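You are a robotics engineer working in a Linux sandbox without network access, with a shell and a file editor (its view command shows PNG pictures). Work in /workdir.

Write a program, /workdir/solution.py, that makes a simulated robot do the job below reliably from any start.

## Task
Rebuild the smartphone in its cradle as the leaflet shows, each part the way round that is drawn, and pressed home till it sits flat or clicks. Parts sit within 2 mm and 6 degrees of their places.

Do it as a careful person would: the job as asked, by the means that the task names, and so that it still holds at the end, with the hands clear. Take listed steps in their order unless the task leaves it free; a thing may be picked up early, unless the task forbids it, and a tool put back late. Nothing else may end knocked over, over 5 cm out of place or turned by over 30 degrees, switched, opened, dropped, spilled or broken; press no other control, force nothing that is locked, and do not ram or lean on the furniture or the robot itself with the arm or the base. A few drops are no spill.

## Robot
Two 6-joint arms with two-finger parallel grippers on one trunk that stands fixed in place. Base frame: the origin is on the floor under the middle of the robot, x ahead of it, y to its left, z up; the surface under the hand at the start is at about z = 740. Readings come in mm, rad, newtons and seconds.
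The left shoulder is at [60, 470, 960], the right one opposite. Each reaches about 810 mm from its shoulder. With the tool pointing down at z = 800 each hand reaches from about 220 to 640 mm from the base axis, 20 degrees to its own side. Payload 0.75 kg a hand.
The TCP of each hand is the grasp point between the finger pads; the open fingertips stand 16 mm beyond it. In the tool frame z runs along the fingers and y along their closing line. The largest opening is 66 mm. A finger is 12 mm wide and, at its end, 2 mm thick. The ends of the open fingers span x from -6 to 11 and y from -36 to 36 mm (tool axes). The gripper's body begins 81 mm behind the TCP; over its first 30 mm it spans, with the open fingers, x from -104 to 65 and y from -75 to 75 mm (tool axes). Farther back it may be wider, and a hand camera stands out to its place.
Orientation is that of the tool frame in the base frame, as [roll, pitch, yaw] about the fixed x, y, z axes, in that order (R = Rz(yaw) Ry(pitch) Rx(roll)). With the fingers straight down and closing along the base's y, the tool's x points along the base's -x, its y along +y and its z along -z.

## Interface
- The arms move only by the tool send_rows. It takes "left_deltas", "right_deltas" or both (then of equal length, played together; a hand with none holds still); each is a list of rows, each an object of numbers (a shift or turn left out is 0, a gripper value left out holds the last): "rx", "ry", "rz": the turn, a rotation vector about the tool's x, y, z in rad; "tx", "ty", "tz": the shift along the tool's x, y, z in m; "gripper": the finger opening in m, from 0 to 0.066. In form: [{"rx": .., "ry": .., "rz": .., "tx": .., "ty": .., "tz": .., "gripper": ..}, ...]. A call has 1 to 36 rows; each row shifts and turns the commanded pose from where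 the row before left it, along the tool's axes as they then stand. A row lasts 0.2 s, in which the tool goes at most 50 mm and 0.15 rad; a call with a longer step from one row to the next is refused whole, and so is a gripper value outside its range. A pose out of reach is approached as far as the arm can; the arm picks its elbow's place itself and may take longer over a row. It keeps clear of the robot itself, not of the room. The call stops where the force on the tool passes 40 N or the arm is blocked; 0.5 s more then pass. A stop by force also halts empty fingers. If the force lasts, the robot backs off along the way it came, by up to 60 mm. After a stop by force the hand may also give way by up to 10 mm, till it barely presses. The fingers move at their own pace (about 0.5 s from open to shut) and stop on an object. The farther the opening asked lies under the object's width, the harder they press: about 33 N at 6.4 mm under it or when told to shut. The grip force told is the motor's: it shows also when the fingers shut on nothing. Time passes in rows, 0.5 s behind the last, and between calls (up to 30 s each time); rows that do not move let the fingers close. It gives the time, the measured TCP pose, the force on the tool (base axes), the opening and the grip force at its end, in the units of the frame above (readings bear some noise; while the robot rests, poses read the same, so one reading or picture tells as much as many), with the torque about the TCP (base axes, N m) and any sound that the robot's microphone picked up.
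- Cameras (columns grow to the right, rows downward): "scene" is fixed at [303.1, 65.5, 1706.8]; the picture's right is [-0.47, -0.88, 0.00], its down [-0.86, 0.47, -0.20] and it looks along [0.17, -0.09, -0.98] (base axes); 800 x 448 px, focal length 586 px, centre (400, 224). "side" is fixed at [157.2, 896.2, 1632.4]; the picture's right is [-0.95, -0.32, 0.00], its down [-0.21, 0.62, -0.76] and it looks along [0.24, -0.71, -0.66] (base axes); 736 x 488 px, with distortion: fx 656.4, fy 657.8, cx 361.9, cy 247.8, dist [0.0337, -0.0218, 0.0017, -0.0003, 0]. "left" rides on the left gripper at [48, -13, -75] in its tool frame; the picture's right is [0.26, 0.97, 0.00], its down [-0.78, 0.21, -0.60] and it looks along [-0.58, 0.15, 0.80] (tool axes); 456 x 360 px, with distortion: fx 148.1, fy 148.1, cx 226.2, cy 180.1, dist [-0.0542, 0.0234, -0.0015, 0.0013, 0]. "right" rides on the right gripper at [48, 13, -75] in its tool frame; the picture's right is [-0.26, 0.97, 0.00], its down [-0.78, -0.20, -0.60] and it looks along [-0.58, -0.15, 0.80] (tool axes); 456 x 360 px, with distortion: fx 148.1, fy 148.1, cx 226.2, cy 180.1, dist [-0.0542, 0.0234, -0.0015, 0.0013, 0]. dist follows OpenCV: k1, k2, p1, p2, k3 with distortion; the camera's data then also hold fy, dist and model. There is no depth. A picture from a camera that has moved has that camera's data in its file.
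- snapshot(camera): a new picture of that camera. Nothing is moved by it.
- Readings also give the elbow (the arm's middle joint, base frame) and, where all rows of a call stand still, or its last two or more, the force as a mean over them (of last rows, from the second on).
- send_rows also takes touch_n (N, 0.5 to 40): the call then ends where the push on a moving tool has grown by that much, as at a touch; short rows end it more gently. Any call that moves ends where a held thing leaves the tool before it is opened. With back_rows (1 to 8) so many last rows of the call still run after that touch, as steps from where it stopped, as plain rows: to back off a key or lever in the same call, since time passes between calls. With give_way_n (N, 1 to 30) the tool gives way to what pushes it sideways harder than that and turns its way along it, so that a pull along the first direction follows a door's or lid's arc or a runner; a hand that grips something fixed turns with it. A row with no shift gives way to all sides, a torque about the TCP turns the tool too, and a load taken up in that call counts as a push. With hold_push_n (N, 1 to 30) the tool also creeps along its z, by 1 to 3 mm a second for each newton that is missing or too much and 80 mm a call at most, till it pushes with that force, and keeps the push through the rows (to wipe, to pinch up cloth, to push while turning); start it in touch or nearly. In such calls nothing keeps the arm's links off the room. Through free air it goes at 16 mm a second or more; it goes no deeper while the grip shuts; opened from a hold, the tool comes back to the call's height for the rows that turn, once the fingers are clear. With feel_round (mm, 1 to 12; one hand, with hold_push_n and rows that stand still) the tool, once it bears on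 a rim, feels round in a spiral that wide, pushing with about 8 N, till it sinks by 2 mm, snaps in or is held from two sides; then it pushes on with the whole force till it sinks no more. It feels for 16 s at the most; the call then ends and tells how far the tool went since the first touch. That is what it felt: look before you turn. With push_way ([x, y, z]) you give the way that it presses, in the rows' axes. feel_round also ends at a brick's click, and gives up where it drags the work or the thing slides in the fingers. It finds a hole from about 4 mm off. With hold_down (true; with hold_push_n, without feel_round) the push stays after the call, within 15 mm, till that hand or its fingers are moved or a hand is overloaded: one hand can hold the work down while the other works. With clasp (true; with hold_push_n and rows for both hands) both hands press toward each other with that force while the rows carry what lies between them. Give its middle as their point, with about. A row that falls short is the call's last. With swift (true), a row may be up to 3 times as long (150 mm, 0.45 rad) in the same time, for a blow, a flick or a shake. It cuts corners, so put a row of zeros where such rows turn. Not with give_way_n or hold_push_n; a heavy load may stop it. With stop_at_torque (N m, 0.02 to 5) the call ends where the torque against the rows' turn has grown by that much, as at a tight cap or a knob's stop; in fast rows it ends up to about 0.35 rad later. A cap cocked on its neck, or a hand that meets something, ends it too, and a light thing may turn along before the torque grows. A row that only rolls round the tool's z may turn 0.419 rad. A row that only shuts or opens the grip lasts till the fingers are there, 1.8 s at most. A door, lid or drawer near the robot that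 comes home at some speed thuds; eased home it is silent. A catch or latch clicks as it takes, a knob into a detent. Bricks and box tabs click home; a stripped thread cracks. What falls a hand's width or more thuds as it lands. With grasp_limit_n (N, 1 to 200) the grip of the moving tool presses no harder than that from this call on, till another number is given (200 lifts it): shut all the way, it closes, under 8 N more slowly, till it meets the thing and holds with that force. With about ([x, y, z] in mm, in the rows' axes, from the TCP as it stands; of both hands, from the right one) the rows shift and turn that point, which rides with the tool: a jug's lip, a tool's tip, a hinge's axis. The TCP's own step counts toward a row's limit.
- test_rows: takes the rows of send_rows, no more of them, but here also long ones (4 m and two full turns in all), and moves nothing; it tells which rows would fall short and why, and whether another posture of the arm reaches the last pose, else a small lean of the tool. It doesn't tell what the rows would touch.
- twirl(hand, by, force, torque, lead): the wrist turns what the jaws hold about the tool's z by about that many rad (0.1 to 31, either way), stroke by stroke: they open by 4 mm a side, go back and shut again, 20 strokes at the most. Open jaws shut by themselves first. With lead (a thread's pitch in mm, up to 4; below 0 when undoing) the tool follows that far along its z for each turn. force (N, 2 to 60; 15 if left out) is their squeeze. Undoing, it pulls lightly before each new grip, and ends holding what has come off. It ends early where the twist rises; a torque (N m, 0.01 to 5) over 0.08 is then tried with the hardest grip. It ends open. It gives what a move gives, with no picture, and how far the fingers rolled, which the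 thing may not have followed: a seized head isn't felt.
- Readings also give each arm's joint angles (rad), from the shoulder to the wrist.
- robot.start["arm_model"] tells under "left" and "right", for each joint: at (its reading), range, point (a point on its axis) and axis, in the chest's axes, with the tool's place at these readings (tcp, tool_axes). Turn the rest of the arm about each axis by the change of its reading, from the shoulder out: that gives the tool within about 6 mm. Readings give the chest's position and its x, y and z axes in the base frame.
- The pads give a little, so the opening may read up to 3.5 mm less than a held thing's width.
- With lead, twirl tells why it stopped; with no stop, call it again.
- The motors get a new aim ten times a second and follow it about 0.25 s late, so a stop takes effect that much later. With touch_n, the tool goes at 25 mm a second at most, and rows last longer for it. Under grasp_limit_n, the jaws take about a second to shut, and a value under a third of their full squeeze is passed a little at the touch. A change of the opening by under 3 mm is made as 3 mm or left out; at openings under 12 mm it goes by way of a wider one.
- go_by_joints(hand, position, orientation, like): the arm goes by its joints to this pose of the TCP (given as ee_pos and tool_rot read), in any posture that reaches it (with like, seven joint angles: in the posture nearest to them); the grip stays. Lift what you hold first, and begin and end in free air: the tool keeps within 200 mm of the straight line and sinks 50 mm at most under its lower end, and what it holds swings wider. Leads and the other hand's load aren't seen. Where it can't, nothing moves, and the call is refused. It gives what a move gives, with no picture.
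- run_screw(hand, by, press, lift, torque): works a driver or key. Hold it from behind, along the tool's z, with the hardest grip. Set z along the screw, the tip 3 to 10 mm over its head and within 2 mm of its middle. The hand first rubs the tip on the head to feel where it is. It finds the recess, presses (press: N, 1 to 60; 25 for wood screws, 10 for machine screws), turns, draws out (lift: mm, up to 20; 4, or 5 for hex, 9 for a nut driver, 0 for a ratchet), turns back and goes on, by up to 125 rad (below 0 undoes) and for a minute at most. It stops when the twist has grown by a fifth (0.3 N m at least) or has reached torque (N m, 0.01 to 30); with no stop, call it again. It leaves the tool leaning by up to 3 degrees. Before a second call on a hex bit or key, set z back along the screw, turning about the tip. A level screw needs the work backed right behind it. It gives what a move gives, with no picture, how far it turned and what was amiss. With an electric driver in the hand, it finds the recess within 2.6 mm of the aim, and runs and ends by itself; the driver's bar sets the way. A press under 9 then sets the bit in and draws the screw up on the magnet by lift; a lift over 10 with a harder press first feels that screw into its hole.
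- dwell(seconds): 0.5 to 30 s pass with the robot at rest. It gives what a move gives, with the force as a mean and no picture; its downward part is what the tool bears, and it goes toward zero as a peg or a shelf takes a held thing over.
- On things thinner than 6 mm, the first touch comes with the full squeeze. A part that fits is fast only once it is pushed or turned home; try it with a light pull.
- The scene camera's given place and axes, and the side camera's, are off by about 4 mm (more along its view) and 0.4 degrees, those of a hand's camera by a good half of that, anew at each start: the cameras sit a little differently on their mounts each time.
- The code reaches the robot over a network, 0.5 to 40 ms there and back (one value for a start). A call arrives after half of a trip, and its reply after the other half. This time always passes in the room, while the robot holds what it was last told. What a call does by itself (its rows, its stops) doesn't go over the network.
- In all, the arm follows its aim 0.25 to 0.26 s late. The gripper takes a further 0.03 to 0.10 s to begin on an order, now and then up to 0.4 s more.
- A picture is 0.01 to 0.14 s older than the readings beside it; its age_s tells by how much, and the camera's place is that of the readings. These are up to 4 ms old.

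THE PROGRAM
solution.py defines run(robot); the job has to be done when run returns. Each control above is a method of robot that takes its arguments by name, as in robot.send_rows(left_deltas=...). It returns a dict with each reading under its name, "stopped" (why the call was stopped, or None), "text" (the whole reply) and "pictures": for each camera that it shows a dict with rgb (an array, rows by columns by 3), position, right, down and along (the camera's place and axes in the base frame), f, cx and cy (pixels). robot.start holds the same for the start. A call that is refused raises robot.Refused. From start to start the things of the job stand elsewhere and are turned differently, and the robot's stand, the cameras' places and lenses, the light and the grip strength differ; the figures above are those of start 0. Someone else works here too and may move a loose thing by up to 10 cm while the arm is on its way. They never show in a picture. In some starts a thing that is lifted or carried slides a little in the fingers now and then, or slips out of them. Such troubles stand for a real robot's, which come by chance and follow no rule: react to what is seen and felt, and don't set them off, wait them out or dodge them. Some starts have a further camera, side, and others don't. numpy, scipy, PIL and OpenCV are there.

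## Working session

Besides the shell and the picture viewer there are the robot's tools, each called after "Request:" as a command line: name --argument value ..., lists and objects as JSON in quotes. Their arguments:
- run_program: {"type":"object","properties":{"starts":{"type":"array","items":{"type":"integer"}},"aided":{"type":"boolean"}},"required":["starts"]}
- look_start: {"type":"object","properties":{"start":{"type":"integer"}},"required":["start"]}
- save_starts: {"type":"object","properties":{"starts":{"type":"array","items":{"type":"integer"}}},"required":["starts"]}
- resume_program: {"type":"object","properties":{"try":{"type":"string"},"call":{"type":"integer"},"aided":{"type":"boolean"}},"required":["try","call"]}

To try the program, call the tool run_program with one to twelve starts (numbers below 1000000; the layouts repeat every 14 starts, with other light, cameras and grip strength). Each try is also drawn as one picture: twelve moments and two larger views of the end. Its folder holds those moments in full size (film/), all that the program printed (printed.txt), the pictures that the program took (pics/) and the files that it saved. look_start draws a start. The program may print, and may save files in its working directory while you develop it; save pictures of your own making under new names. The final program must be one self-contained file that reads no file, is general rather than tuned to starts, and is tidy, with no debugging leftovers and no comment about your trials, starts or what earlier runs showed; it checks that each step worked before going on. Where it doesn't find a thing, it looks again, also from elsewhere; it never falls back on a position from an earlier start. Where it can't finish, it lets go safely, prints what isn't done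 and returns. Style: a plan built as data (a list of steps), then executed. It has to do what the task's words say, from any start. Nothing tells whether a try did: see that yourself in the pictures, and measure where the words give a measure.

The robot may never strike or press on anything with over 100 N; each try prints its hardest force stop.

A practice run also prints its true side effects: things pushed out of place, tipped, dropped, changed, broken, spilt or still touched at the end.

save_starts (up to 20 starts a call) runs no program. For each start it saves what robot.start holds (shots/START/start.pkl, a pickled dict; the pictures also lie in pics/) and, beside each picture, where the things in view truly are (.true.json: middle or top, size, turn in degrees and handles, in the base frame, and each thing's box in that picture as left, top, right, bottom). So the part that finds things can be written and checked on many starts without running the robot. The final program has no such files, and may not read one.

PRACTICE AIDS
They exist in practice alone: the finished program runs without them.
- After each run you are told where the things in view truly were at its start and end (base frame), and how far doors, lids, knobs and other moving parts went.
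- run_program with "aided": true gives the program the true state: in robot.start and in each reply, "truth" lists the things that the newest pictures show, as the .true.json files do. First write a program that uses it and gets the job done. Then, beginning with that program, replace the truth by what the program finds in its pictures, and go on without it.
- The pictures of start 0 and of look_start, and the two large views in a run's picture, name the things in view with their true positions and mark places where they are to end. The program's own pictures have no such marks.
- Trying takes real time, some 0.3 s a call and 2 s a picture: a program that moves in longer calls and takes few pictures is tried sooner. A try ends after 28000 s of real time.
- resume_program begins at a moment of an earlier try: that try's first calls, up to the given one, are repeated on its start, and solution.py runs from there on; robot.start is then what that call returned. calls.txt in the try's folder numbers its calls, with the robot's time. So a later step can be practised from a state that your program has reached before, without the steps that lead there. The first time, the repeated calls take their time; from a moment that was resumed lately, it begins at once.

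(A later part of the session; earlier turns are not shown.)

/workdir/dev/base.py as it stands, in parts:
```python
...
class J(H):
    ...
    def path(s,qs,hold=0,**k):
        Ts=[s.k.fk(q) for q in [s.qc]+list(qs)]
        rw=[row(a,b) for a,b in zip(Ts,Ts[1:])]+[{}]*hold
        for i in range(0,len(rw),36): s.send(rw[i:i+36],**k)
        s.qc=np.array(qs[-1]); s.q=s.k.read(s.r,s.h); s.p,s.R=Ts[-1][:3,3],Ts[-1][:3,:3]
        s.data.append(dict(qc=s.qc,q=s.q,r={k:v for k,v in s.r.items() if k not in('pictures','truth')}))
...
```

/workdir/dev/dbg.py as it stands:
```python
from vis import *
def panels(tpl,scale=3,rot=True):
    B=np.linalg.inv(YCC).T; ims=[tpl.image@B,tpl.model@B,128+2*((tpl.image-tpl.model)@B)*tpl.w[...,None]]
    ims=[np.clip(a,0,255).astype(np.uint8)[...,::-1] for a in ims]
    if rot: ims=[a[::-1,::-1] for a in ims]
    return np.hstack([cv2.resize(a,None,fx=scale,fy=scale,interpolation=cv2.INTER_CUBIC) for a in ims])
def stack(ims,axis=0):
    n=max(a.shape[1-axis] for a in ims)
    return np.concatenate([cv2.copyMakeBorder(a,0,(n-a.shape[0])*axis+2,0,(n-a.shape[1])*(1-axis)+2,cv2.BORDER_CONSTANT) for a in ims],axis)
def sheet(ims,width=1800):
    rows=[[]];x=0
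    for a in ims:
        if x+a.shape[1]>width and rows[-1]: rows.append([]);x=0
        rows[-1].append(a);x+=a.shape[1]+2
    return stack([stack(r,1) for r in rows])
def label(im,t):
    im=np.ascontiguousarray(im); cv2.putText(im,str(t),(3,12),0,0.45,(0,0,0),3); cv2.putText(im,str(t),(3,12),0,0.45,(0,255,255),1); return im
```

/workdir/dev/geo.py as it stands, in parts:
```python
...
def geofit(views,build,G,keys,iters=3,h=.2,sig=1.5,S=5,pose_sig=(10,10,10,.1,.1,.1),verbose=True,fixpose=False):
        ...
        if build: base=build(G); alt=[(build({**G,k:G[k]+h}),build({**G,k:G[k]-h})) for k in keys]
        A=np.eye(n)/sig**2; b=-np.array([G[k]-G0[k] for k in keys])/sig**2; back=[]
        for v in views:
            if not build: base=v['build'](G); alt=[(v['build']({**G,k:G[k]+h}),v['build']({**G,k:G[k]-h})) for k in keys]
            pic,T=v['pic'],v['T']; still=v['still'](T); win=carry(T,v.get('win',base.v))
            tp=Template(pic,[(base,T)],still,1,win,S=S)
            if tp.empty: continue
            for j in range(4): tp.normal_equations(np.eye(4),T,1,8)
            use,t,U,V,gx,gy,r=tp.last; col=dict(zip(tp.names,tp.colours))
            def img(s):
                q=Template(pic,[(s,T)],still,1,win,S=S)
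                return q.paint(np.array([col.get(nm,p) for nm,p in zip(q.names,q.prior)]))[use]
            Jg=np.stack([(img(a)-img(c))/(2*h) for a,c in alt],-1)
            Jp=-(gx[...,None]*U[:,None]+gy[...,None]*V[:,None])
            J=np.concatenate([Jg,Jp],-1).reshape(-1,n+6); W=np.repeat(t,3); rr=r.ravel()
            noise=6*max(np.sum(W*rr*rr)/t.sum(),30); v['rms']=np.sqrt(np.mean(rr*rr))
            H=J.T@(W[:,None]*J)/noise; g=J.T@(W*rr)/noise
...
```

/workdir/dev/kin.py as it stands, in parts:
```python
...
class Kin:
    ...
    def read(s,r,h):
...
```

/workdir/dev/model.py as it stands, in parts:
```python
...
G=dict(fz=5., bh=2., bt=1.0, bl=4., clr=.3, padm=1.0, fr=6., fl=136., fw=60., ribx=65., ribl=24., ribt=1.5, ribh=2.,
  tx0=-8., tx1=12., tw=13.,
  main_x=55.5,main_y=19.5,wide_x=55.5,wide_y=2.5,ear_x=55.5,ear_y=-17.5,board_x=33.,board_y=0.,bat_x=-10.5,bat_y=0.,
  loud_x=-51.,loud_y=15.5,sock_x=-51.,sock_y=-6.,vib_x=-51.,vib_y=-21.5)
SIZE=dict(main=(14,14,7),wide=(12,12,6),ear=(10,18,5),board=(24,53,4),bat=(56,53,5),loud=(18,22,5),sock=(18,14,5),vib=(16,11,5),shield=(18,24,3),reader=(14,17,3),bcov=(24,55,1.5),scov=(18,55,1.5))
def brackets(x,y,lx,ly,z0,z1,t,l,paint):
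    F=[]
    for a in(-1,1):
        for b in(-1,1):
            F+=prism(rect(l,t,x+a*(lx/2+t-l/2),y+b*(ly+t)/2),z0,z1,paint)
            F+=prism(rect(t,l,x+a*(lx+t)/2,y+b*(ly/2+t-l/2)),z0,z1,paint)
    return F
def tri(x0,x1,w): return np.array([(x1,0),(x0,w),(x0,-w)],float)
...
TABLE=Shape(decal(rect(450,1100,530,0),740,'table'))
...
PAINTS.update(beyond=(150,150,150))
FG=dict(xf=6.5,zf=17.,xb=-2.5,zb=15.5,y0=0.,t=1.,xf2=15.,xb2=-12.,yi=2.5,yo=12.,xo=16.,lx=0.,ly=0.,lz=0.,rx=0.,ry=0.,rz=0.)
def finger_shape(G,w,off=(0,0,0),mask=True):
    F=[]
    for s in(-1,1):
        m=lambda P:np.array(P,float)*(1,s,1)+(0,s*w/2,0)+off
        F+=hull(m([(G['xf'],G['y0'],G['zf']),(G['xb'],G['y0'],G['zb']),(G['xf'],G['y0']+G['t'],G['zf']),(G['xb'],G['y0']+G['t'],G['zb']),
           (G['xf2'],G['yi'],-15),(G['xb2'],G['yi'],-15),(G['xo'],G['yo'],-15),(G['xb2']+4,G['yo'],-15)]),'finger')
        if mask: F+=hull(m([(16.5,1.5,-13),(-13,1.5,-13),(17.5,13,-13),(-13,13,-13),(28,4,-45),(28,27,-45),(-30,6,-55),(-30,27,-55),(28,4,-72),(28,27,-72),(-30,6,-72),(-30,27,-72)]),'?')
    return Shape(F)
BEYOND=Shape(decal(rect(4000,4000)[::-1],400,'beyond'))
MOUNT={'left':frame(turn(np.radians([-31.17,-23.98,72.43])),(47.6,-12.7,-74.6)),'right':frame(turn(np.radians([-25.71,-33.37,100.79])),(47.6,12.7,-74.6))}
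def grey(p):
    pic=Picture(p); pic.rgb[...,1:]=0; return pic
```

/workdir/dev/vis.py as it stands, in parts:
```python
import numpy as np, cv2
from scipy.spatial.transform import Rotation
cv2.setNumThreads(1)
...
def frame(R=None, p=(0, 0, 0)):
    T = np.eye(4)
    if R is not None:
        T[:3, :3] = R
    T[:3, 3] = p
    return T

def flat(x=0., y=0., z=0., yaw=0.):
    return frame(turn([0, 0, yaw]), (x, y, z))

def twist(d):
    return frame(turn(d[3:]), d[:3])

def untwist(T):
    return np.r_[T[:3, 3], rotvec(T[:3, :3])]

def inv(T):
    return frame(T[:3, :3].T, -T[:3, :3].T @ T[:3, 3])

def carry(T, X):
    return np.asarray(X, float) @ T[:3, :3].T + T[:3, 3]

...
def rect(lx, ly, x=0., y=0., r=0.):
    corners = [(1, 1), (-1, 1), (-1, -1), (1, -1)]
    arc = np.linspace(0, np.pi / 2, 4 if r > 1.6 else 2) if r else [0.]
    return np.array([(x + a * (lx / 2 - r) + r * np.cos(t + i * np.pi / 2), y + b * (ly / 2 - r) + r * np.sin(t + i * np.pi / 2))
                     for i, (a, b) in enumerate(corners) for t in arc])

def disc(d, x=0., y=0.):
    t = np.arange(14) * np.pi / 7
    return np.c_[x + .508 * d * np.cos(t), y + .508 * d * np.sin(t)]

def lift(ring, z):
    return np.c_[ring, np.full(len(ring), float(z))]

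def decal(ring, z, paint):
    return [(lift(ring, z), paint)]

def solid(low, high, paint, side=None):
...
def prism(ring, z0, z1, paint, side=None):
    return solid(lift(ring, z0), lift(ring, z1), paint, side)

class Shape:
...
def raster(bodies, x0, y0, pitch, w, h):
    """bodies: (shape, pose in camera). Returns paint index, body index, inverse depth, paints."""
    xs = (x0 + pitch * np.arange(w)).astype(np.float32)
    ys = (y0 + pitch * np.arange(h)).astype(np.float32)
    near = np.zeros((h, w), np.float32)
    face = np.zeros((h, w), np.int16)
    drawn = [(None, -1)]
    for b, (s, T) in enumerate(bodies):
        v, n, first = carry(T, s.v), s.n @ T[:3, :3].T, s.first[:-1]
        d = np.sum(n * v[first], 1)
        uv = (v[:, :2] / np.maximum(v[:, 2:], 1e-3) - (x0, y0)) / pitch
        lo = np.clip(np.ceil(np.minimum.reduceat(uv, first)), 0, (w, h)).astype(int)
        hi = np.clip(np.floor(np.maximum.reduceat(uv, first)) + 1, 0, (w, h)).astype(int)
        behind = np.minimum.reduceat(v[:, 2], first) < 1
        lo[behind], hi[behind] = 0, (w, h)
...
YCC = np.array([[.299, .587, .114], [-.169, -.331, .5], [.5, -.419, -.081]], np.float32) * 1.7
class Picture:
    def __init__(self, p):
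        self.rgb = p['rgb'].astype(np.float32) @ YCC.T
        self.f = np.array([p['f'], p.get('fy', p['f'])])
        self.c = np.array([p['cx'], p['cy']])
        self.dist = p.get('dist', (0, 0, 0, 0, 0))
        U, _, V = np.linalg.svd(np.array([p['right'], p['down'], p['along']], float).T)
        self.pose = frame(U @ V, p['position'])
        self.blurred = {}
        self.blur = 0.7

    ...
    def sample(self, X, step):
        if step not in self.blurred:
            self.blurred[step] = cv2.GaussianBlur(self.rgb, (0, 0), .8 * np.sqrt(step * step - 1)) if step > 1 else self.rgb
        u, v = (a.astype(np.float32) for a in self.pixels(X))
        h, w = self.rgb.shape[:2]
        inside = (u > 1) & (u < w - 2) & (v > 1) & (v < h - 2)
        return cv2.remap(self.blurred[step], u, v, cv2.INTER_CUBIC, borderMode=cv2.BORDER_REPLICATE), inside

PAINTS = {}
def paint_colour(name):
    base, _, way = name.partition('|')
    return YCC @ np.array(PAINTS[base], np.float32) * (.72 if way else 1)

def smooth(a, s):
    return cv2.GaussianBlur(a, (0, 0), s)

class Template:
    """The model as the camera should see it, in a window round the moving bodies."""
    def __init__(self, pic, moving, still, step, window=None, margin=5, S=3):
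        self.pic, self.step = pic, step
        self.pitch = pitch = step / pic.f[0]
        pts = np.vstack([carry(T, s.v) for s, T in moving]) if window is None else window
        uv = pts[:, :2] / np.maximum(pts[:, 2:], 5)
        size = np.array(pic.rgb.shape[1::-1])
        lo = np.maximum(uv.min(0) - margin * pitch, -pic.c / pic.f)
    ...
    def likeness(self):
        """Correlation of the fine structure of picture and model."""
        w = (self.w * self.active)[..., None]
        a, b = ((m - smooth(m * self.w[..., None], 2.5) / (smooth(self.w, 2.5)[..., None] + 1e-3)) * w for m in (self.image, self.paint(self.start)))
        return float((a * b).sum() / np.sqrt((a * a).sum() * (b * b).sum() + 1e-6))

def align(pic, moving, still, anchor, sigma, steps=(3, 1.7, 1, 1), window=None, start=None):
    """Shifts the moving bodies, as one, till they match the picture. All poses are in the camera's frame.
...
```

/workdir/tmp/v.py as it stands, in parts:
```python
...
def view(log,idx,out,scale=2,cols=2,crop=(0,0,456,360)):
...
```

View /workdir/tmp/a.png

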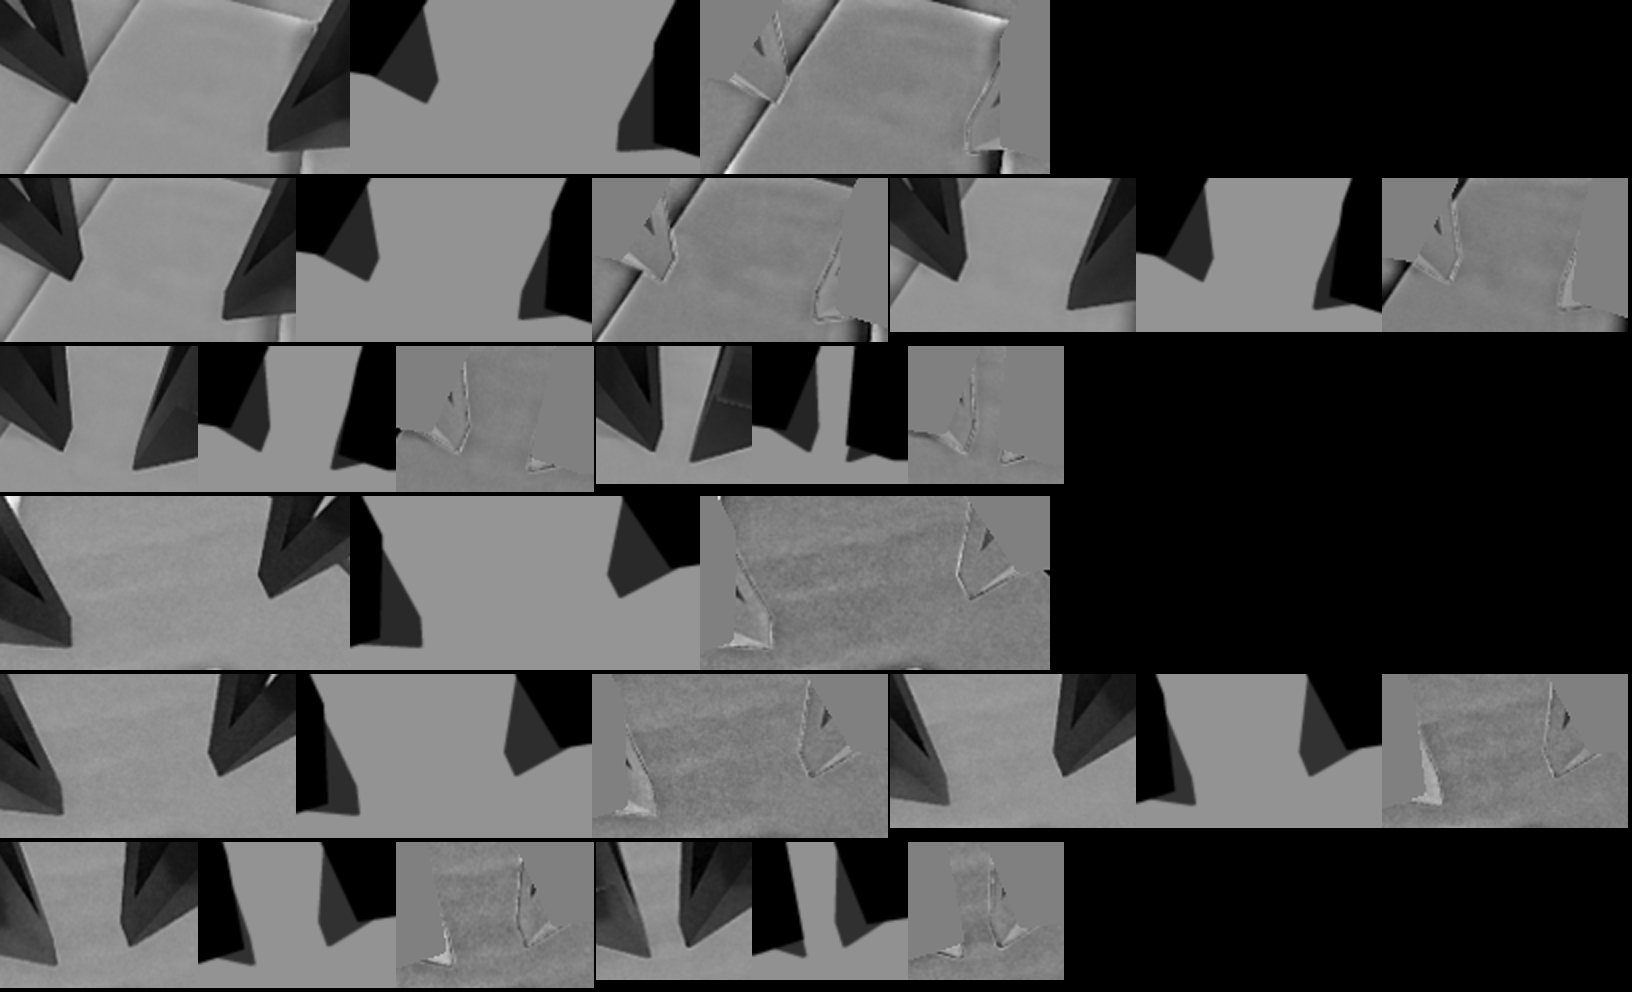

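```bash
cd /workdir; python3 - <<'E'
s=open('dev/model.py').read()
s=s.replace("FG=dict(xf=6.5,zf=17.,xb=-2.5,zb=15.5,y0=0.,t=1.,xf2=15.,xb2=-12.,yi=2.5,yo=12.,xo=16.,","FG=dict(xf=7.7,zf=16.6,xb=-2.2,zb=16.6,y0=0.1,t=1.4,xf2=15.,xb2=-12.25,yi=2.8,yo=12.95,xo=15.2,")
s=s.replace("[(16.5,1.5,-13),(-13,1.5,-13),(17.5,13,-13),(-13,13,-13),(28,4,-45),(28,27,-45),(-30,6,-55),(-30,27,-55),(28,4,-72),(28,27,-72),(-30,6,-72),(-30,27,-72)]",
"[(15.5,2.5,-14),(-13,2.5,-14),(15.5,13,-14),(-10,13,-14),(24,4.5,-44),(24,24,-44),(27,5.5,-54),(27,25,-54),(-28,6,-55),(-28,25,-55),(24,6,-72),(24,26,-72),(-28,7,-72),(-28,26,-72)]")
a=s.index("G=dict("); b=s.index("SIZE=")
s=s[:a]+'''G=dict(fz=4.4, bh=1.45, bt=1.0, bl=4., clr=.3, padm=1.0, fr=6., fl=136., fw=60., ribx=65., ribl=23.6, ribt=1., ribh=2.6,
  tx0=-9.6, tx1=10.5, tw=13.,
  main_x=54.,main_y=19.5,wide_x=55.,wide_y=3.,ear_x=56.,ear_y=-17.5,board_x=32.,board_y=0.,bat_x=-11.2,bat_y=0.,
  loud_x=-51.2,loud_y=15.6,sock_x=-51.2,sock_y=-5.6,vib_x=-51.2,vib_y=-21.2)
'''+s[b:]
s+='''
CG=dict(pl=172.,pw=96.,pr=5.,sx=80.,sy=42.,sd=7.,sd2=2.6,ctx0=-13.,ctx1=15.,ctw=17.,stx0=72.,stx1=84.,stw=8.,nx0=44.,nx1=73.,nw=70.,nh=12.,gh=2.,gh2=4.5,gt=3.,gt2=1.,gx=68.4,gy=30.4,gl=18.,gl2=18.)
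def cradle_shape(G):
    F=prism(rect(G['pl'],G['pw'],r=G['pr']),-6,0,'plate')
    F+=decal(tri(G['ctx0'],G['ctx1'],G['ctw']),.02,'yellow2')+decal(tri(G['stx0'],G['stx1'],G['stw']),.02,'yellow2')
    z=G['nh']
    for a in(-1,1):
        F+=prism(rect(G['nx1']-G['nx0'],G['nw'],a*(G['nx0']+G['nx1'])/2,r=1.5),0,z,'nest')
        for b in(-1,1):
            F+=decal(disc(G['sd'],a*G['sx'],b*G['sy']),.02,'screw')+decal(disc(G['sd2'],a*G['sx'],b*G['sy']),.04,'plate')
            for t0,t1,z0,z1 in((G['gt'],G['gt'],0,G['gh']),(G['gt'],G['gt2'],G['gh'],G['gh2'])):
                r1=lambda t:rect(t,G['gl'],a*(G['gx']+G['gt']-t/2),b*(G['gy']-G['gl']/2))
                r2=lambda t:rect(G['gl2']+G['gt'],t,a*(G['gx']-G['gl2']/2+G['gt']/2),b*(G['gy']+G['gt']-t/2))
                for r in(r1,r2): F+=solid(lift(r(t0),z+z0),lift(r(t1),z+z1),'guide','guide%d'%(z0>0))
    return Shape(F)
PAINTS.update(yellow2=(160,125,30),guide=(180,178,160),guide0=(170,168,150),guide1=(200,198,180),
  maincam=(190,150,45),widecam=(40,40,38),ring=(170,168,160),lens=(28,28,28),iris=(45,55,125),red=(160,45,35),slot=(48,42,40),
  speaker=(45,45,45),rim=(170,170,168),cone=(88,88,86),blue=(45,90,150),tin=(170,168,158),chip=(45,45,45),white=(205,200,185),
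  silver=(165,163,155),orange=(145,72,32),copper=(175,108,55),dot=(70,50,35),gold=(195,160,60),green=(42,100,58),clip=(120,135,115),
  greycover=(115,115,113),blackcover=(46,44,42),cell=(50,50,48),band=(175,142,35),teal=(48,122,105),island=(55,57,55),stand=(150,147,132))
PG=dict(main_h=7.,main_r=11.6,main_r2=10.,main_r3=4.5,wide_h=6.,wide_r=10.2,wide_r2=8.5,wide_r3=3.8,ear_h=5.,ear_a=3.6,ear_b=12.4,
  loud_h=5.,loud_a=13.,loud_b=17.,loud_c=8.6,loud_d=12.6,sock_h=5.,sock_a=9.,sock_b=9.,sock_x=-3.5,sock_cx=4.8,sock_cy=3.,vib_h=5.,vib_a=11.,vib_b=5.6,
  shield_h=3.,shield_a=4.,shield_b=7.2,reader_h=3.,reader_a=8.2,reader_b=10.,bcov_h=1.5,bcov_x=6.3,bcov_y=14.2,bcov_l=18.5,bcov_w=1.8,scov_h=1.5,scov_x=4.6,scov_y=14.,scov_l=18.5,scov_w=1.8,
  board_h=3.,board_bh=1.,board_sy=11.7,board_ry=-14.3,board_t=1.,board_l=4.,board_clr=.3,board_c1x=1.,board_c1y=14.7,board_c2x=3.,board_c2y=4.9,board_gy=2.25,board_gx=3.6,
  bat_h=5.,bat_x=22.3,bat_a=9.5,bat_b=51.,back_h=9.,back_ix=54.,back_iy=11.7,back_il=17.5,back_iw=33.,back_d1=13.,back_d2=11.,back_y1=19.5,back_y2=3.,back_x1=54.,back_x2=54.,back_r=6.)
for k,(a,b,c) in SIZE.items(): PG[k+'_L']=float(a); PG[k+'_W']=float(b)
PG.update(back_L=136.,back_W=60.)
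def part_faces(k,P=PG):
    h=P[k+'_h']; g=lambda n:P[k+'_'+n]
    body=dict(main='maincam',wide='widecam',ear='red',loud='speaker',sock='blue',vib='silver',shield='copper',reader='white',bcov='greycover',scov='blackcover',board='green',bat='cell',back='teal')[k]
    F=prism(rect(g('L'),g('W'),r=g('r') if k=='back' else 1. if 'cov' in k else 0),0,h,body); D=[]
    if k in('main','wide'): D=[(disc(g('r')),'ring'),(disc(g('r2')),'lens'),(disc(g('r3')),'iris')]
    if k=='ear': D=[(rect(g('a'),g('b'),r=1.2),'slot')]
    if k=='loud': D=[(rect(g('a'),g('b'),r=2.5),'rim'),(rect(g('c'),g('d'),r=2),'cone')]
    if k=='sock': D=[(rect(g('a'),g('b'),g('x')),'tin'),(rect(4,4,g('cx'),g('cy')),'chip'),(rect(1.2,2.4,5.8,-3.5),'tin'),(rect(1.2,2.4,3.3,-3.5),'tin')]
    if k=='vib': D=[(rect(g('a'),g('b')),'orange')]
    if k=='shield': D=[(disc(1.4,a*g('a'),b*g('b')),'dot') for a in(-1,1) for b in(-1,0,1)]
    if k=='reader': D=[(rect(g('a'),g('b'),r=1),'gold'),(rect(g('a'),.4),'dot')]
    if 'cov' in k: D=[(rect(g('w'),g('l'),a*g('x'),-a*g('y')),'gold') for a in(-1,1)]
    if k=='board':
        D=[(rect(9,9,g('c1x'),g('c1y')),'chip'),(rect(6,5,g('c2x'),g('c2y')),'chip'),(rect(2.2,1.2,-3.9,7.9),'white'),(rect(1.2,2.2,-3.9,4.9),'white')]
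        D+=[(rect(1.8,3,a*g('gx'),g('ry')+b*g('gy')),'gold') for a in(-1,0,1) for b in(-1,1)]
        F+=brackets(0,g('sy'),18+2*g('clr'),24+2*g('clr'),h,h+g('bh'),g('t'),g('l'),'clip')+brackets(0,g('ry'),14+2*g('clr'),17+2*g('clr'),h,h+g('bh'),g('t'),g('l'),'black')
    if k=='bat': D=[(rect(g('a'),g('b'),g('x')),'band'),(rect(35,43,-6),'?')]
    if k=='back': D=[(rect(g('il'),g('iw'),g('ix'),g('iy'),r=4),'island'),(disc(g('d1'),g('x1'),g('y1')),'ring'),(disc(g('d1')-2.4,g('x1'),g('y1')),'lens'),(disc(g('d2'),g('x2'),g('y2')),'ring'),(disc(g('d2')-2.4,g('x2'),g('y2')),'lens'),(rect(5,28,-42),'?')]
    for i,(r,p) in enumerate(D): F+=decal(r,h+.01*(i+1),p)
    return F
TRUE=dict(main='main camera',wide='wide camera',ear='earpiece',loud='loudspeaker',sock='charging socket block',vib='vibration unit',shield='chip shield',reader='card reader',bcov='board cover',scov='speaker cover',board='main board',bat='flat battery pack',back='back cover',frame='screen frame')
'''
open('dev/model.py','w').write(s)
E
cat > tmp/g3.py <<'E'
import sys,pickle,time,json; sys.path.insert(0,'dev')
from geo import *
# gauge of the fingers, and the layout on the mats
for h in('left','right'):
    D=[]
    for n in range(20):
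        s=pickle.load(open(f'shots/{n}/start.pkl','rb')); pic=grey(s['pictures'][h]); T=inv(MOUNT[h]); w=s[h+'_grip_width']
        win=np.array([(x,y,z) for x,z in((-12,-12),(14,-12),(8,24),(-4,24)) for y in(-w/2-12,w/2+12)])
        sh,A,tp=align(pic,[(finger_shape(FG,w),T)],[(BEYOND,np.eye(4))],T,[3,3,3,1e-4,1e-4,1e-4],window=carry(T,win))
        D.append(np.r_[sh[:3,3],tp.likeness()])
    D=np.array(D); print(h,np.median(D,0),D.mean(0),D.std(0)); print(D.T)
off={}
for n in range(14):
    th={}
    for c in('scene','side','left','right'):
        for t in json.load(open(f'shots/{n}/pics/000_{c}.true.json'))['things']: th[t['name']]=t
    for k,nm in TRUE.items():
        m=th.get('wide parts mat' if k in('frame','board','bat') else 'module mat')
        if nm in th and m and k!='back':
            off.setdefault(k,[]).append(carry(inv(flat(*m['centre'],np.radians(m['yaw']+90))),th[nm]['centre']))
for k,v in off.items(): print(k,np.mean(v,0),np.std(v,0))
print(th['module mat'],th['wide parts mat'])
E
python3 tmp/g3.py
```

```text
left [ 0.98 -0.08  0.08  0.85] [ 0.89 -0.09 -0.07  0.83] [1.67 1.69 2.42 0.05]
[[ 2.42  0.12 -0.8   2.97  2.62  0.57  1.01  3.21  2.8  -1.08 -1.23  2.01 -1.19 -2.49 -0.08 -0.28  0.95  2.05  2.99  1.25]
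 [ 1.52 -0.33  2.31 -0.79 -1.73 -1.8  -5.23 -0.5   2.61 -0.77 -0.24  0.3   0.08  2.08  0.44 -1.17  1.02 -0.49  0.61  0.28]
 [-0.38  2.79  2.12 -3.17 -5.66  0.11  2.9  -2.1  -1.15 -4.64  0.04  1.12  0.3  -0.97  2.2   1.91  2.4   2.73 -1.84 -0.1 ]
 [ 0.85  0.89  0.86  0.77  0.89  0.83  0.85  0.9   0.69  0.82  0.87  0.87  0.81  0.79  0.87  0.85  0.76  0.87  0.81  0.76]]
right [0.49 0.14 0.2  0.87] [0.57 0.09 0.11 0.87] [1.4  1.62 2.16 0.05]
[[-0.1   1.6  -0.29  1.04 -1.1   1.47  2.48  0.07  1.04 -0.58 -3.09  3.    0.31  0.06  0.37  2.46  0.74  2.11 -0.82  0.61]
 [ 0.95 -0.87  1.48  0.91 -1.66 -2.36  3.3  -0.8   0.08 -1.46 -1.51 -0.94  2.84  0.41  1.45  1.79 -2.41  1.53 -1.19  0.2 ]
 [ 0.45 -0.19 -0.03 -3.02  3.52  1.14 -3.6   0.74 -1.55  3.48 -1.63  0.06  0.47 -2.82 -1.03  1.13  5.22  0.35 -1.32  0.84]
 [ 0.84  0.92  0.84  0.76  0.85  0.93  0.87  0.89  0.82  0.91  0.81  0.81  0.94  0.87  0.92  0.82  0.89  0.92  0.87  0.85]]
main [85.18 61.83 10.  ] [0.34 0.46 0.  ]
wide [85.09 -0.15 10.  ] [0.34 0.5  0.  ]
ear [ 85.21 -62.11   9.  ] [0.55 0.45 0.  ]
loud [30.28 62.02 10.  ] [0.4  0.41 0.  ]
sock [30.13 -0.11 10.  ] [0.21 0.45 0.  ]
vib [ 30.2  -62.06  10.  ] [0.54 0.53 0.  ]
shield [-24.79  34.9    8.  ] [0.38 0.23 0.  ]
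reader [-24.83 -35.16   8.  ] [0.43 0.32 0.  ]
bcov [-81.92  44.91   8.  ] [0.32 0.41 0.  ]
scov [-81.83 -45.     8.  ] [0.4  0.55 0.  ]
board [-84.99 -44.67   9.  ] [0.41 0.46 0.  ]
bat [-84.6   45.29  10.  ] [0.32 0.65 0.  ]
frame [ 52.08 -45.22  10.  ] [0.5  0.53 0.  ]
{'name': 'module mat', 'centre': [477.0, -172.0, 746.0], 'size': [190.0, 230.0, 13.0], 'yaw': -93.0, 'tilt': 0, 'foot_top_z': [740.0, 753.0], 'box': [200, 87, 286, 186]} {'name': 'wide parts mat', 'centre': [506.0, 297.0, 746.0], 'size': [190.0, 260.0, 13.0], 'yaw': -99.0, 'tilt': 0, 'foot_top_z': [740.0, 753.0], 'box': [381, -9, 553, 149]}
```

```bash
cd /workdir; cat >> dev/model.py <<'E'
ON_MAT=dict(main=(85,62),wide=(85,0),ear=(85,-62),loud=(30,62),sock=(30,0),vib=(30,-62),shield=(-25,35),reader=(-25,-35),bcov=(-82,45),scov=(-82,-45),board=(-85,-45),bat=(-85,45),frame=(52,-45))
MODULES=list(ON_MAT)[:10]
def moved(F,T): return [(carry(T,r),p) for r,p in F]
PG.update(mat_h=6.,mat_L=230.,mat_W=190.,mat_r=10.,ped=.6,ped_m=0.)
def module_mat(P):
    F=prism(rect(P['mat_L'],P['mat_W'],r=P['mat_r']),-6,P['mat_h']-6,'mat')
    for k in MODULES:
        x,y=ON_MAT[k]; x+=P.get(k+'_ox',0); y+=P.get(k+'_oy',0)
        F+=prism(rect(P[k+'_L']*P['ped'],P[k+'_W']*P['ped'],x,y),0,7,'stand')+moved(part_faces(k,P),flat(x,y,7))
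    return Shape(F)
def fingers(l,off=None):
    h=l['cam']; return (finger_shape(FG,l['read'][h+'_grip_width'],{'left':(-.2,.5,1.9),'right':(.4,1.6,-1.2)}[h]),inv(MOUNT[h]))
E
cat > tmp/f3.py <<'E'
import sys,pickle,time; sys.path.insert(0,'dev')
from geo import *
L=pickle.load(open('runs/004_start14/log.pkl','rb'))
S=module_mat(PG); Tm=flat(470,-170,746,np.radians(4))
views=[]
for i in range(31,46):
    pic=Picture(L[i]['pic']); pic.blur=.6; C=inv(pic.pose)
    still=lambda T,f=fingers(L[i]):[f,(TABLE,T@inv(Tm))]
    T=C@Tm; t=time.time()
    sh,A,tpl=align(pic,[(S,T)],still(T),T,[6,6,6,.05,.05,.05],steps=(6,4,2,1,1))
    print(i,untwist(sh)*[1,1,1,57.3,57.3,57.3],round(tpl.likeness(),2),round(time.time()-t,2))
    views.append(dict(pic=pic,T=T@sh,still=still,tpl=tpl))
cv2.imwrite('tmp/a.png',sheet([panels(v['tpl'],1.3) for v in views[1:13:3]]))
pickle.dump([v['T'] for v in views],open('tmp/f3.pkl','wb'))
E
python3 tmp/f3.py
```

```text
31 [-2.55  3.46  1.25  1.84  1.35  1.48] 0.82 0.94
32 [-0.84  3.48 -0.38  1.67  1.44  1.27] 0.83 0.92
33 [-2.23  3.49  1.22  1.81  1.17  1.09] 0.82 1.0
34 [-0.12  2.23  0.39  2.51  1.49  2.42] 0.54 0.98
35 [-0.55 -0.38  1.8   2.04  1.64  2.  ] 0.78 0.67
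36 [-2.71  0.4   3.68  2.08  1.15  1.45] 0.7 0.88
37 [-1.26 -4.32  3.54  0.74  2.68  1.34] 0.72 0.42
38 [-2.19 -4.48  2.82  0.85  1.86  1.2 ] 0.71 0.58
39 [-0.88 -3.01  1.06  0.5   1.97  0.78] 0.79 0.53
40 [-2.2  -2.83  0.57  0.42  1.41  0.58] 0.75 0.96
41 [-1.26 -2.5  -0.74  0.12  1.41  0.48] 0.74 1.08
42 [-0.88 -2.04 -1.68 -0.06  1.46  0.5 ] 0.85 1.05
43 [-1.46 -2.31 -1.73 -0.08  1.18  0.38] 0.85 1.02
44 [ 1.66  0.34  2.58  1.77 -0.18  1.03] 0.71 0.83
45 [ 2.14 -0.11 -1.41  2.92 -1.48  1.5 ] 0.39 1.01
```

View /workdir/tmp/a.png

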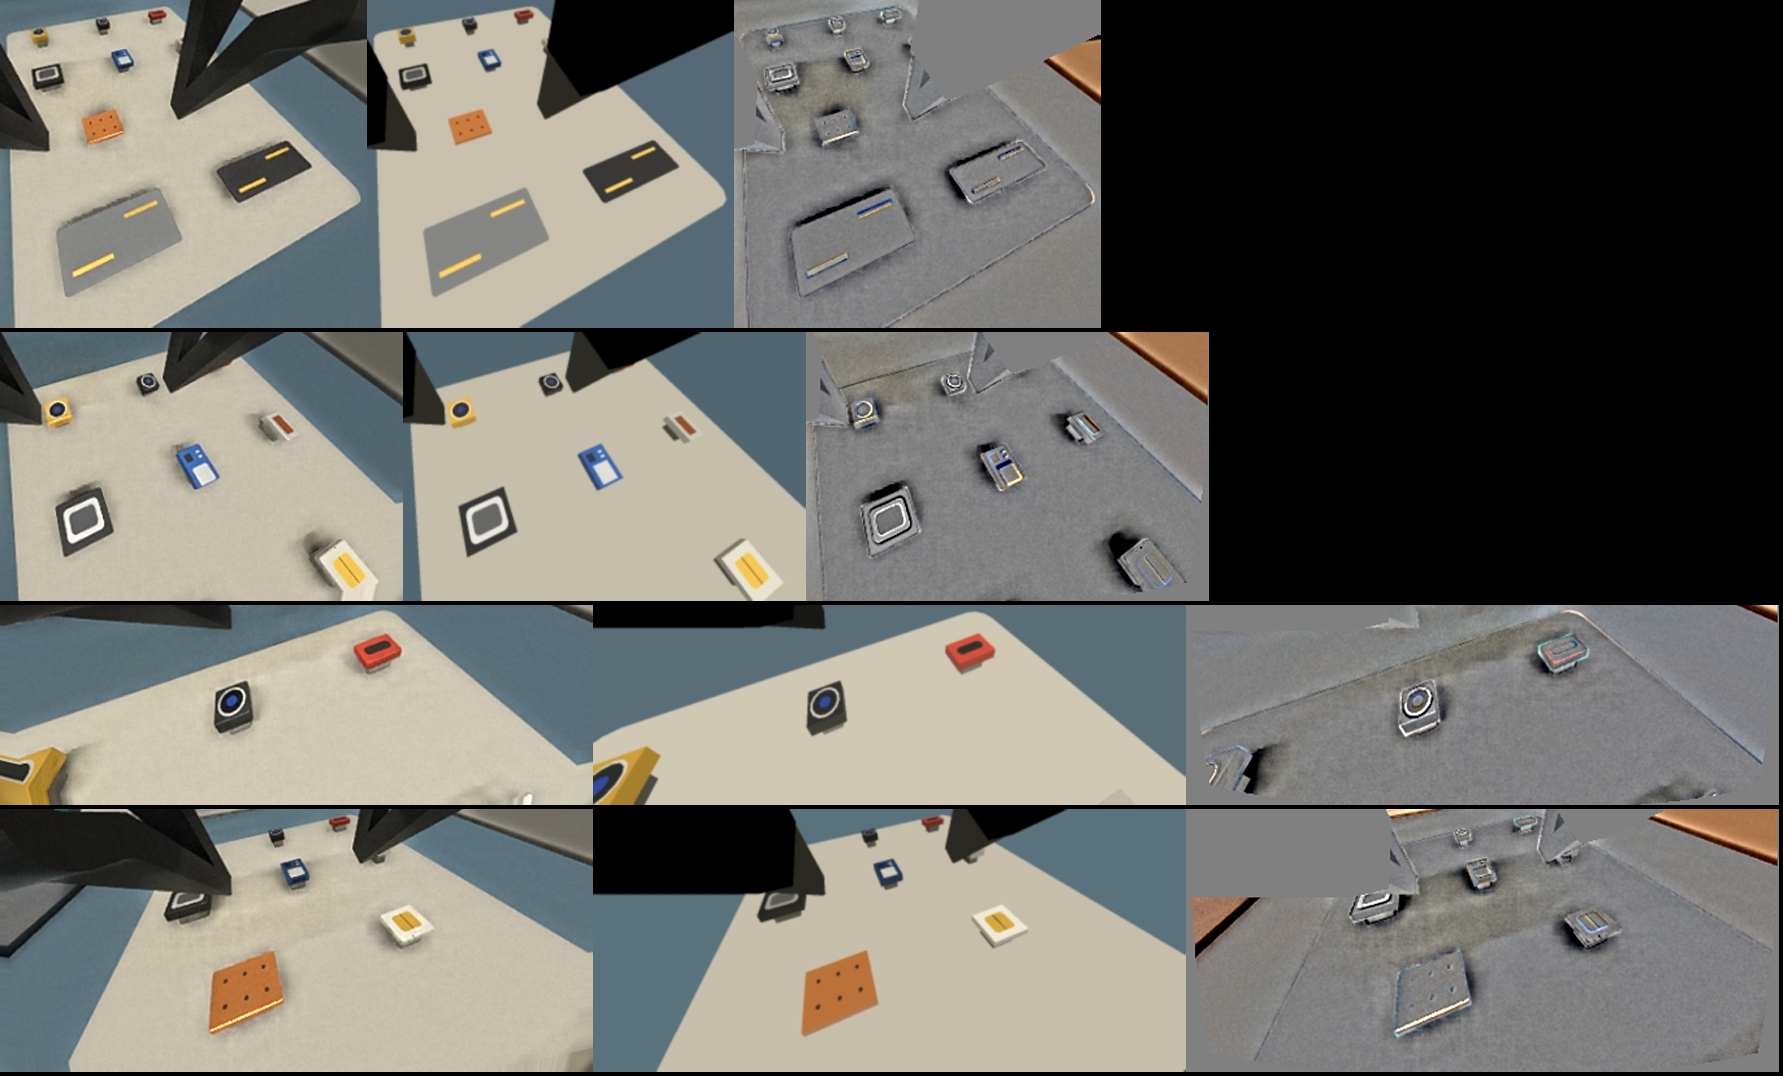

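```bash
cd /workdir; python3 - <<'E'
s=open('dev/vis.py').read()
a=s.index("class Template:")
s=s[:a].replace("from scipy.spatial.transform import Rotation","from scipy import ndimage\nfrom scipy.spatial.transform import Rotation")+'''def grow(mask, by):
    return cv2.dilate(mask.astype(np.uint8), cv2.getStructuringElement(cv2.MORPH_ELLIPSE, (2 * by + 1,) * 2)) > 0

class Template:
    """The model as the camera should see it, kept for the pixels near the edges of the moving bodies."""
    def __init__(self, pic, moving, still, step, window=None, S=3):
        self.pic, self.step = pic, step
        self.pitch = pitch = step / pic.f[0]
        pts = np.vstack([carry(T, s.v) for s, T in moving]) if window is None else window
        uv = pts[:, :2] / np.maximum(pts[:, 2:], 5)
        self.lo = lo = np.maximum(uv.min(0) - 6 * pitch, -pic.c / pic.f)
        hi = np.minimum(uv.max(0) + 6 * pitch, (pic.size - pic.c) / pic.f)
        w, h = np.ceil((hi - lo) / pitch).astype(int)
        self.size, self.count, self.empty = (h, w), 0, True
        if min(w, h) < 8:
            return
        face, near, drawn = raster(moving + still, *(lo - pitch * (S - 1) / (2 * S)), pitch / S, w * S, h * S)
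        self.names = sorted({p for p, _ in drawn} - {'?'})
        index = {p: i + 1 for i, p in enumerate(self.names)}
        label = np.array([index.get(p, 0) for p, _ in drawn], np.uint8)[face]
        mine = np.array([0 <= b < len(moving) for _, b in drawn])[face]

        def pooled(mask):
            return cv2.resize(mask.view(np.uint8) * 255, (w, h), interpolation=cv2.INTER_AREA) > 0

        square = np.ones((3, 3), np.uint8)
        own = cv2.dilate(near * mine, square)
        edges = pooled((cv2.dilate(label, square) != cv2.erode(label, square)) & (own > 0))
        covered = pooled(~mine & (own > 0) & (near > own * 1.012))
        blur = pic.blur if step == 1 else .8
        reach = int(1.5 + 1.5 * blur)
        self.known = ~grow(pooled(label == 0), reach) & ~grow(covered, reach)
        self.known[[0, 1, -2, -1]] = self.known[:, [0, 1, -2, -1]] = False
        band = grow(edges, reach + 2) & self.known
        self.core = grow(edges, reach)[band]
        self.at = np.nonzero(band)
        mid = slice(S // 2, None, S)
        self.label, self.mine = label[mid, mid], mine[mid, mid]
        if self.core.sum() < 20:
            return
        self.empty = False
        nearest = cv2.dilate(own[mid, mid], np.ones((2 * reach + 5,) * 2, np.uint8))
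        depth = 1 / np.maximum(np.where(self.mine, cv2.dilate(own[mid, mid], square), nearest)[band], 1e-4)
        self.X = np.c_[lo[0] + pitch * self.at[1], lo[1] + pitch * self.at[0], np.ones(len(depth))] * depth[:, None]
        slot = np.full((h, w), -1)
        slot[band] = np.arange(len(depth))
        columns, kept = [], []
        for name, box in zip(self.names, ndimage.find_objects(label)):
            if box is None:
                continue
            y, x = (slice(max(b.start // S - reach - 2, 0), min(b.stop // S + reach + 3, n)) for b, n in zip(box, (h, w)))
            rows = slot[y, x]
            if rows.max() >= 0:
                part = (label[y.start * S:y.stop * S, x.start * S:x.stop * S] == index[name]).astype(np.float32)
                cover = smooth(cv2.resize(part, rows.shape[::-1], interpolation=cv2.INTER_AREA), blur)
                column = np.zeros((2, len(depth)), np.float32)
                column[:, rows[rows >= 0]] = cover[rows >= 0], (smooth(cover, .9) if step == 1 else cover)[rows >= 0]
                columns.append(column)
                kept.append(name)
        self.cover, self.soft = np.stack(columns, 2)
        self.palette = np.array([(0, 0, 0)] + [paint_colour(p) for p in self.names], np.float32)
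        self.kept = kept
        self.colours = self.start = np.array([paint_colour(p) for p in kept])
        self.beside = [np.where(k < 0, slot[band], k) for k in (slot[self.at[0] + dy, self.at[1] + dx] for dy, dx in ((0, 1), (0, -1), (1, 0), (-1, 0)))]
        self.trust = np.ones(len(depth), np.float32)

    def paint(self, colours):
        return np.hstack([self.cover @ colours[:, :1], self.soft @ colours[:, 1:]])

    def local_sum(self, values, spread):
        sheet = np.zeros(self.size + values.shape[1:], np.float32)
        sheet[self.at] = values
        return (smooth(sheet, spread) if spread < 2 else cv2.blur(cv2.blur(sheet, (int(2.4 * spread) | 1,) * 2), (int(2.4 * spread) | 1,) * 2))[self.at]

    def explain(self, D, free):
        """What is left of the picture once light and paints are fitted, with the moving bodies shifted by D."""
        image, self.inside = self.pic.sample(carry(D, self.X), self.step)
        t = self.inside * (self.trust + .02)
        sums = self.local_sum(np.c_[t * image[:, 0], t * (self.cover @ self.colours[:, 0])], 5) + 1e-2
        gain = sums[:, 0] / sums[:, 1]
        level = (t @ image[:, 0] + 1) / (t @ (self.cover @ self.start[:, 0]) + 1)
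        image /= (np.clip(gain * (t.sum() + 1e-6) / (t @ gain + 1e-6), .3, 3) * level)[:, None]
        if free:
            ridge, fitted = 1.5 / free, []
            for M, c in ((self.cover, slice(0, 1)), (self.soft, slice(1, 3))):
                Mw = M * t[:, None]
                fitted.append(np.linalg.solve(Mw.T @ M + ridge * np.eye(M.shape[1]), Mw.T @ image[:, c] + ridge * self.start[:, c]))
            self.colours = np.hstack(fitted).astype(np.float32)
        self.image, self.model = image, self.paint(self.colours)
        return image - self.model

    def normal_equations(self, D, anchor, free, scale):
        r = self.explain(D, free)
        east, west, south, north = (self.model[k] for k in self.beside)
        gx, gy = (east - west) / 2, (south - north) / 2
        g2 = (gx * gx + gy * gy).sum(1)
        use = self.core & self.inside & (g2 > 12)
        bend = (east + west + south + north - 4 * self.model)[:, 0] * use
        self.softer = float((self.trust * bend) @ r[:, 0] / ((self.trust * bend) @ bend + 1e3))
        r[:, 0] -= self.softer * bend
        near = self.local_sum(np.c_[(r * r).sum(1), g2], .8)
        self.trust = (1 / (1 + near[:, 0] / (3 * scale ** 2 + .5 * near[:, 1]))).astype(np.float32)
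        X, t, gx, gy, r = self.X[use], self.trust[use] / (1 + g2[use] / 2500), gx[use], gy[use], r[use]
        P = X - anchor[:3, 3]
        flows = []
        for axis in (0, 1):
            d = np.zeros_like(X)
            d[:, axis], d[:, 2] = 1, -X[:, axis] / X[:, 2]
            d /= self.pitch * X[:, 2:]
            flows.append(np.hstack([d @ anchor[:3, :3], np.cross(P, d) @ anchor[:3, :3]]))
        U, V = flows
        self.last = use, t, U, V, gx, gy, r
        xx, xy, yy = ((t * (a * b).sum(1))[:, None] for a, b in ((gx, gx), (gx, gy), (gy, gy)))
        A = U.T @ (xx * U + xy * V) + V.T @ (xy * U + yy * V)
        b = -(U.T @ (t * (gx * r).sum(1)) + V.T @ (t * (gy * r).sum(1)))
        self.count = len(X)
        noise = 8 * max(t @ (r * r).sum(1) / (t.sum() + 1e-6), 30)
        return A / noise, b / noise

    def likeness(self):
        """Correlation of the fine structure of picture and model."""
        if self.empty:
            return 0.
        w = self.inside[:, None].astype(np.float32)
        weight = self.local_sum(w[:, 0], 2.5)[:, None] + 1e-3
        a, b = ((m - self.local_sum(m * w, 2.5) / weight) * w * self.core[:, None] for m in (self.image, self.paint((self.start + self.colours) / 2)))
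        return float((a * b).sum() / np.sqrt((a * a).sum() * (b * b).sum() + 1e-6))

def align(pic, moving, still, anchor, sigma, steps=(3, 1.7, 1, 1), window=None, start=None):
    """Shifts the moving bodies, as one, till they match the picture. All poses are in the camera's frame.
    anchor: frame in which the shift is counted; sigma: its expected size. Returns the shift, its information and the last template."""
    prior = np.diag(1 / np.square(sigma)) if np.ndim(sigma) == 1 else np.linalg.inv(sigma)
    shift = np.eye(4) if start is None else start
    A = np.zeros((6, 6))
    for step in steps:
        now = anchor @ shift
        D0 = now @ inv(anchor)
        tpl = Template(pic, [(s, D0 @ T) for s, T in moving], still, step, None if window is None else carry(D0, window), S=3 if step == 1 else 2)
        if tpl.empty:
            continue
        local = np.eye(4)
        for i in range(9):
            A, b = tpl.normal_equations(now @ local @ inv(now), now, free=(1 if i else .05) if step == 1 else .03 * (i > 2), scale=8 if step == 1 else 16)
            d = np.linalg.solve(A + prior, b - prior @ untwist(shift @ local))
            local = local @ twist(d)
            if i > 1 and d @ A @ d < .1:
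                break
        shift = shift @ local
    return shift, A, tpl
'''
s=s.replace("drawn = [(None, -1)]","drawn = [('?', -1)]")
s=s.replace("        self.blurred = {}\n","        self.size = np.array(self.rgb.shape[1::-1])\n        self.blurred = {}\n")
s=s.replace("""        return cv2.remap(self.blurred[step], u, v, cv2.INTER_CUBIC, borderMode=cv2.BORDER_REPLICATE), inside""",
"""        u, v = (np.resize(a, (len(X) // 256 + 1, 256)) for a in (u, v))
        return cv2.remap(self.blurred[step], u, v, cv2.INTER_CUBIC, borderMode=cv2.BORDER_REPLICATE).reshape(-1, 3)[:len(X)], inside""")
s="import os\nos.environ['OPENBLAS_NUM_THREADS']='1'\n"+s
open('dev/vis.py','w').write(s)
s=open('dev/dbg.py').read()
a=s.index("def panels"); b=s.index("def stack")
s=s[:a]+'''def panels(tpl,scale=3,rot=True,which=(0,1,2),D=None):
    if tpl.empty: return np.zeros((20,20,3),np.uint8)
    B=np.linalg.inv(YCC).T; h,w=tpl.size
    x,y=np.meshgrid(tpl.lo[0]+tpl.pitch*np.arange(w),tpl.lo[1]+tpl.pitch*np.arange(h))
    raw=tpl.pic.sample(np.c_[x.ravel(),y.ravel(),np.ones(h*w)],1)[0].reshape(h,w,3)@B
    mod=tpl.palette[tpl.label]@B; mod[tpl.at]=tpl.model@B
    res=np.full((h,w,3),100.); res[tpl.at]=128+2*((tpl.image-tpl.model)@B)*tpl.inside[:,None]
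    ims=[np.clip((raw,mod,res)[i],0,255).astype(np.uint8)[...,::-1] for i in which]
    if rot: ims=[a[::-1,::-1] for a in ims]
    return np.hstack([cv2.resize(a,None,fx=scale,fy=scale,interpolation=cv2.INTER_CUBIC) for a in ims])
'''+s[b:]
open('dev/dbg.py','w').write(s)
s=open('dev/geo.py').read()
s=s.replace("col=dict(zip(tp.names,tp.colours))","col=dict(zip(tp.kept,tp.colours))")
a=s.index("                q=Template"); b=s.index("            Jg=")
s=s[:a]+'''                hh,ww=tp.size; pt=tp.pitch
                face,near,drawn=raster([(s,T)]+still,*(tp.lo-pt*(S-1)/(2*S)),pt/S,ww*S,hh*S)
                lut=np.array([col.get(p,paint_colour(p) if p!='?' else np.zeros(3)) for p,_ in drawn],np.float32)
                m=smooth(cv2.resize(lut[face],(ww,hh),interpolation=cv2.INTER_AREA),pic.blur); m[...,1:]=smooth(m[...,1:],.9)
                return m[tp.at][use]
'''+s[b:]
open('dev/geo.py','w').write(s)
E
python3 tmp/f3.py
```

```text
31 [-2.56  3.48  1.24  1.86  1.41  1.52] 0.88 0.42
32 [-0.85  3.47 -0.45  1.66  1.46  1.26] 0.88 0.5
33 [-2.28  3.53  1.17  1.78  1.17  1.12] 0.87 0.5
34 [-0.37  2.04  0.65  2.55  1.4   2.29] 0.67 0.43
35 [-0.52 -0.34  1.83  2.09  1.59  2.01] 0.83 0.22
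36 [-2.67  0.34  3.77  2.09  1.26  1.57] 0.77 0.26
37 [-1.21 -4.17  2.72  0.68  2.17  1.25] 0.79 0.15
38 [-2.14 -4.48  2.66  0.83  1.78  1.21] 0.8 0.26
39 [-0.72 -3.01  0.93  0.36  1.86  0.8 ] 0.84 0.2
40 [-2.16 -2.92  0.65  0.42  1.43  0.7 ] 0.8 0.28
41 [-1.22 -2.51 -0.74  0.14  1.39  0.51] 0.79 0.28
42 [-0.95 -2.01 -1.65 -0.08  1.46  0.46] 0.87 0.3
43 [-1.5  -2.35 -1.76 -0.07  1.19  0.39] 0.88 0.33
44 [ 1.67  0.34  2.55  1.79 -0.19  1.02] 0.75 0.23
45 [ 1.   -0.23  1.14  1.93 -1.05  0.67] 0.59 0.43
```

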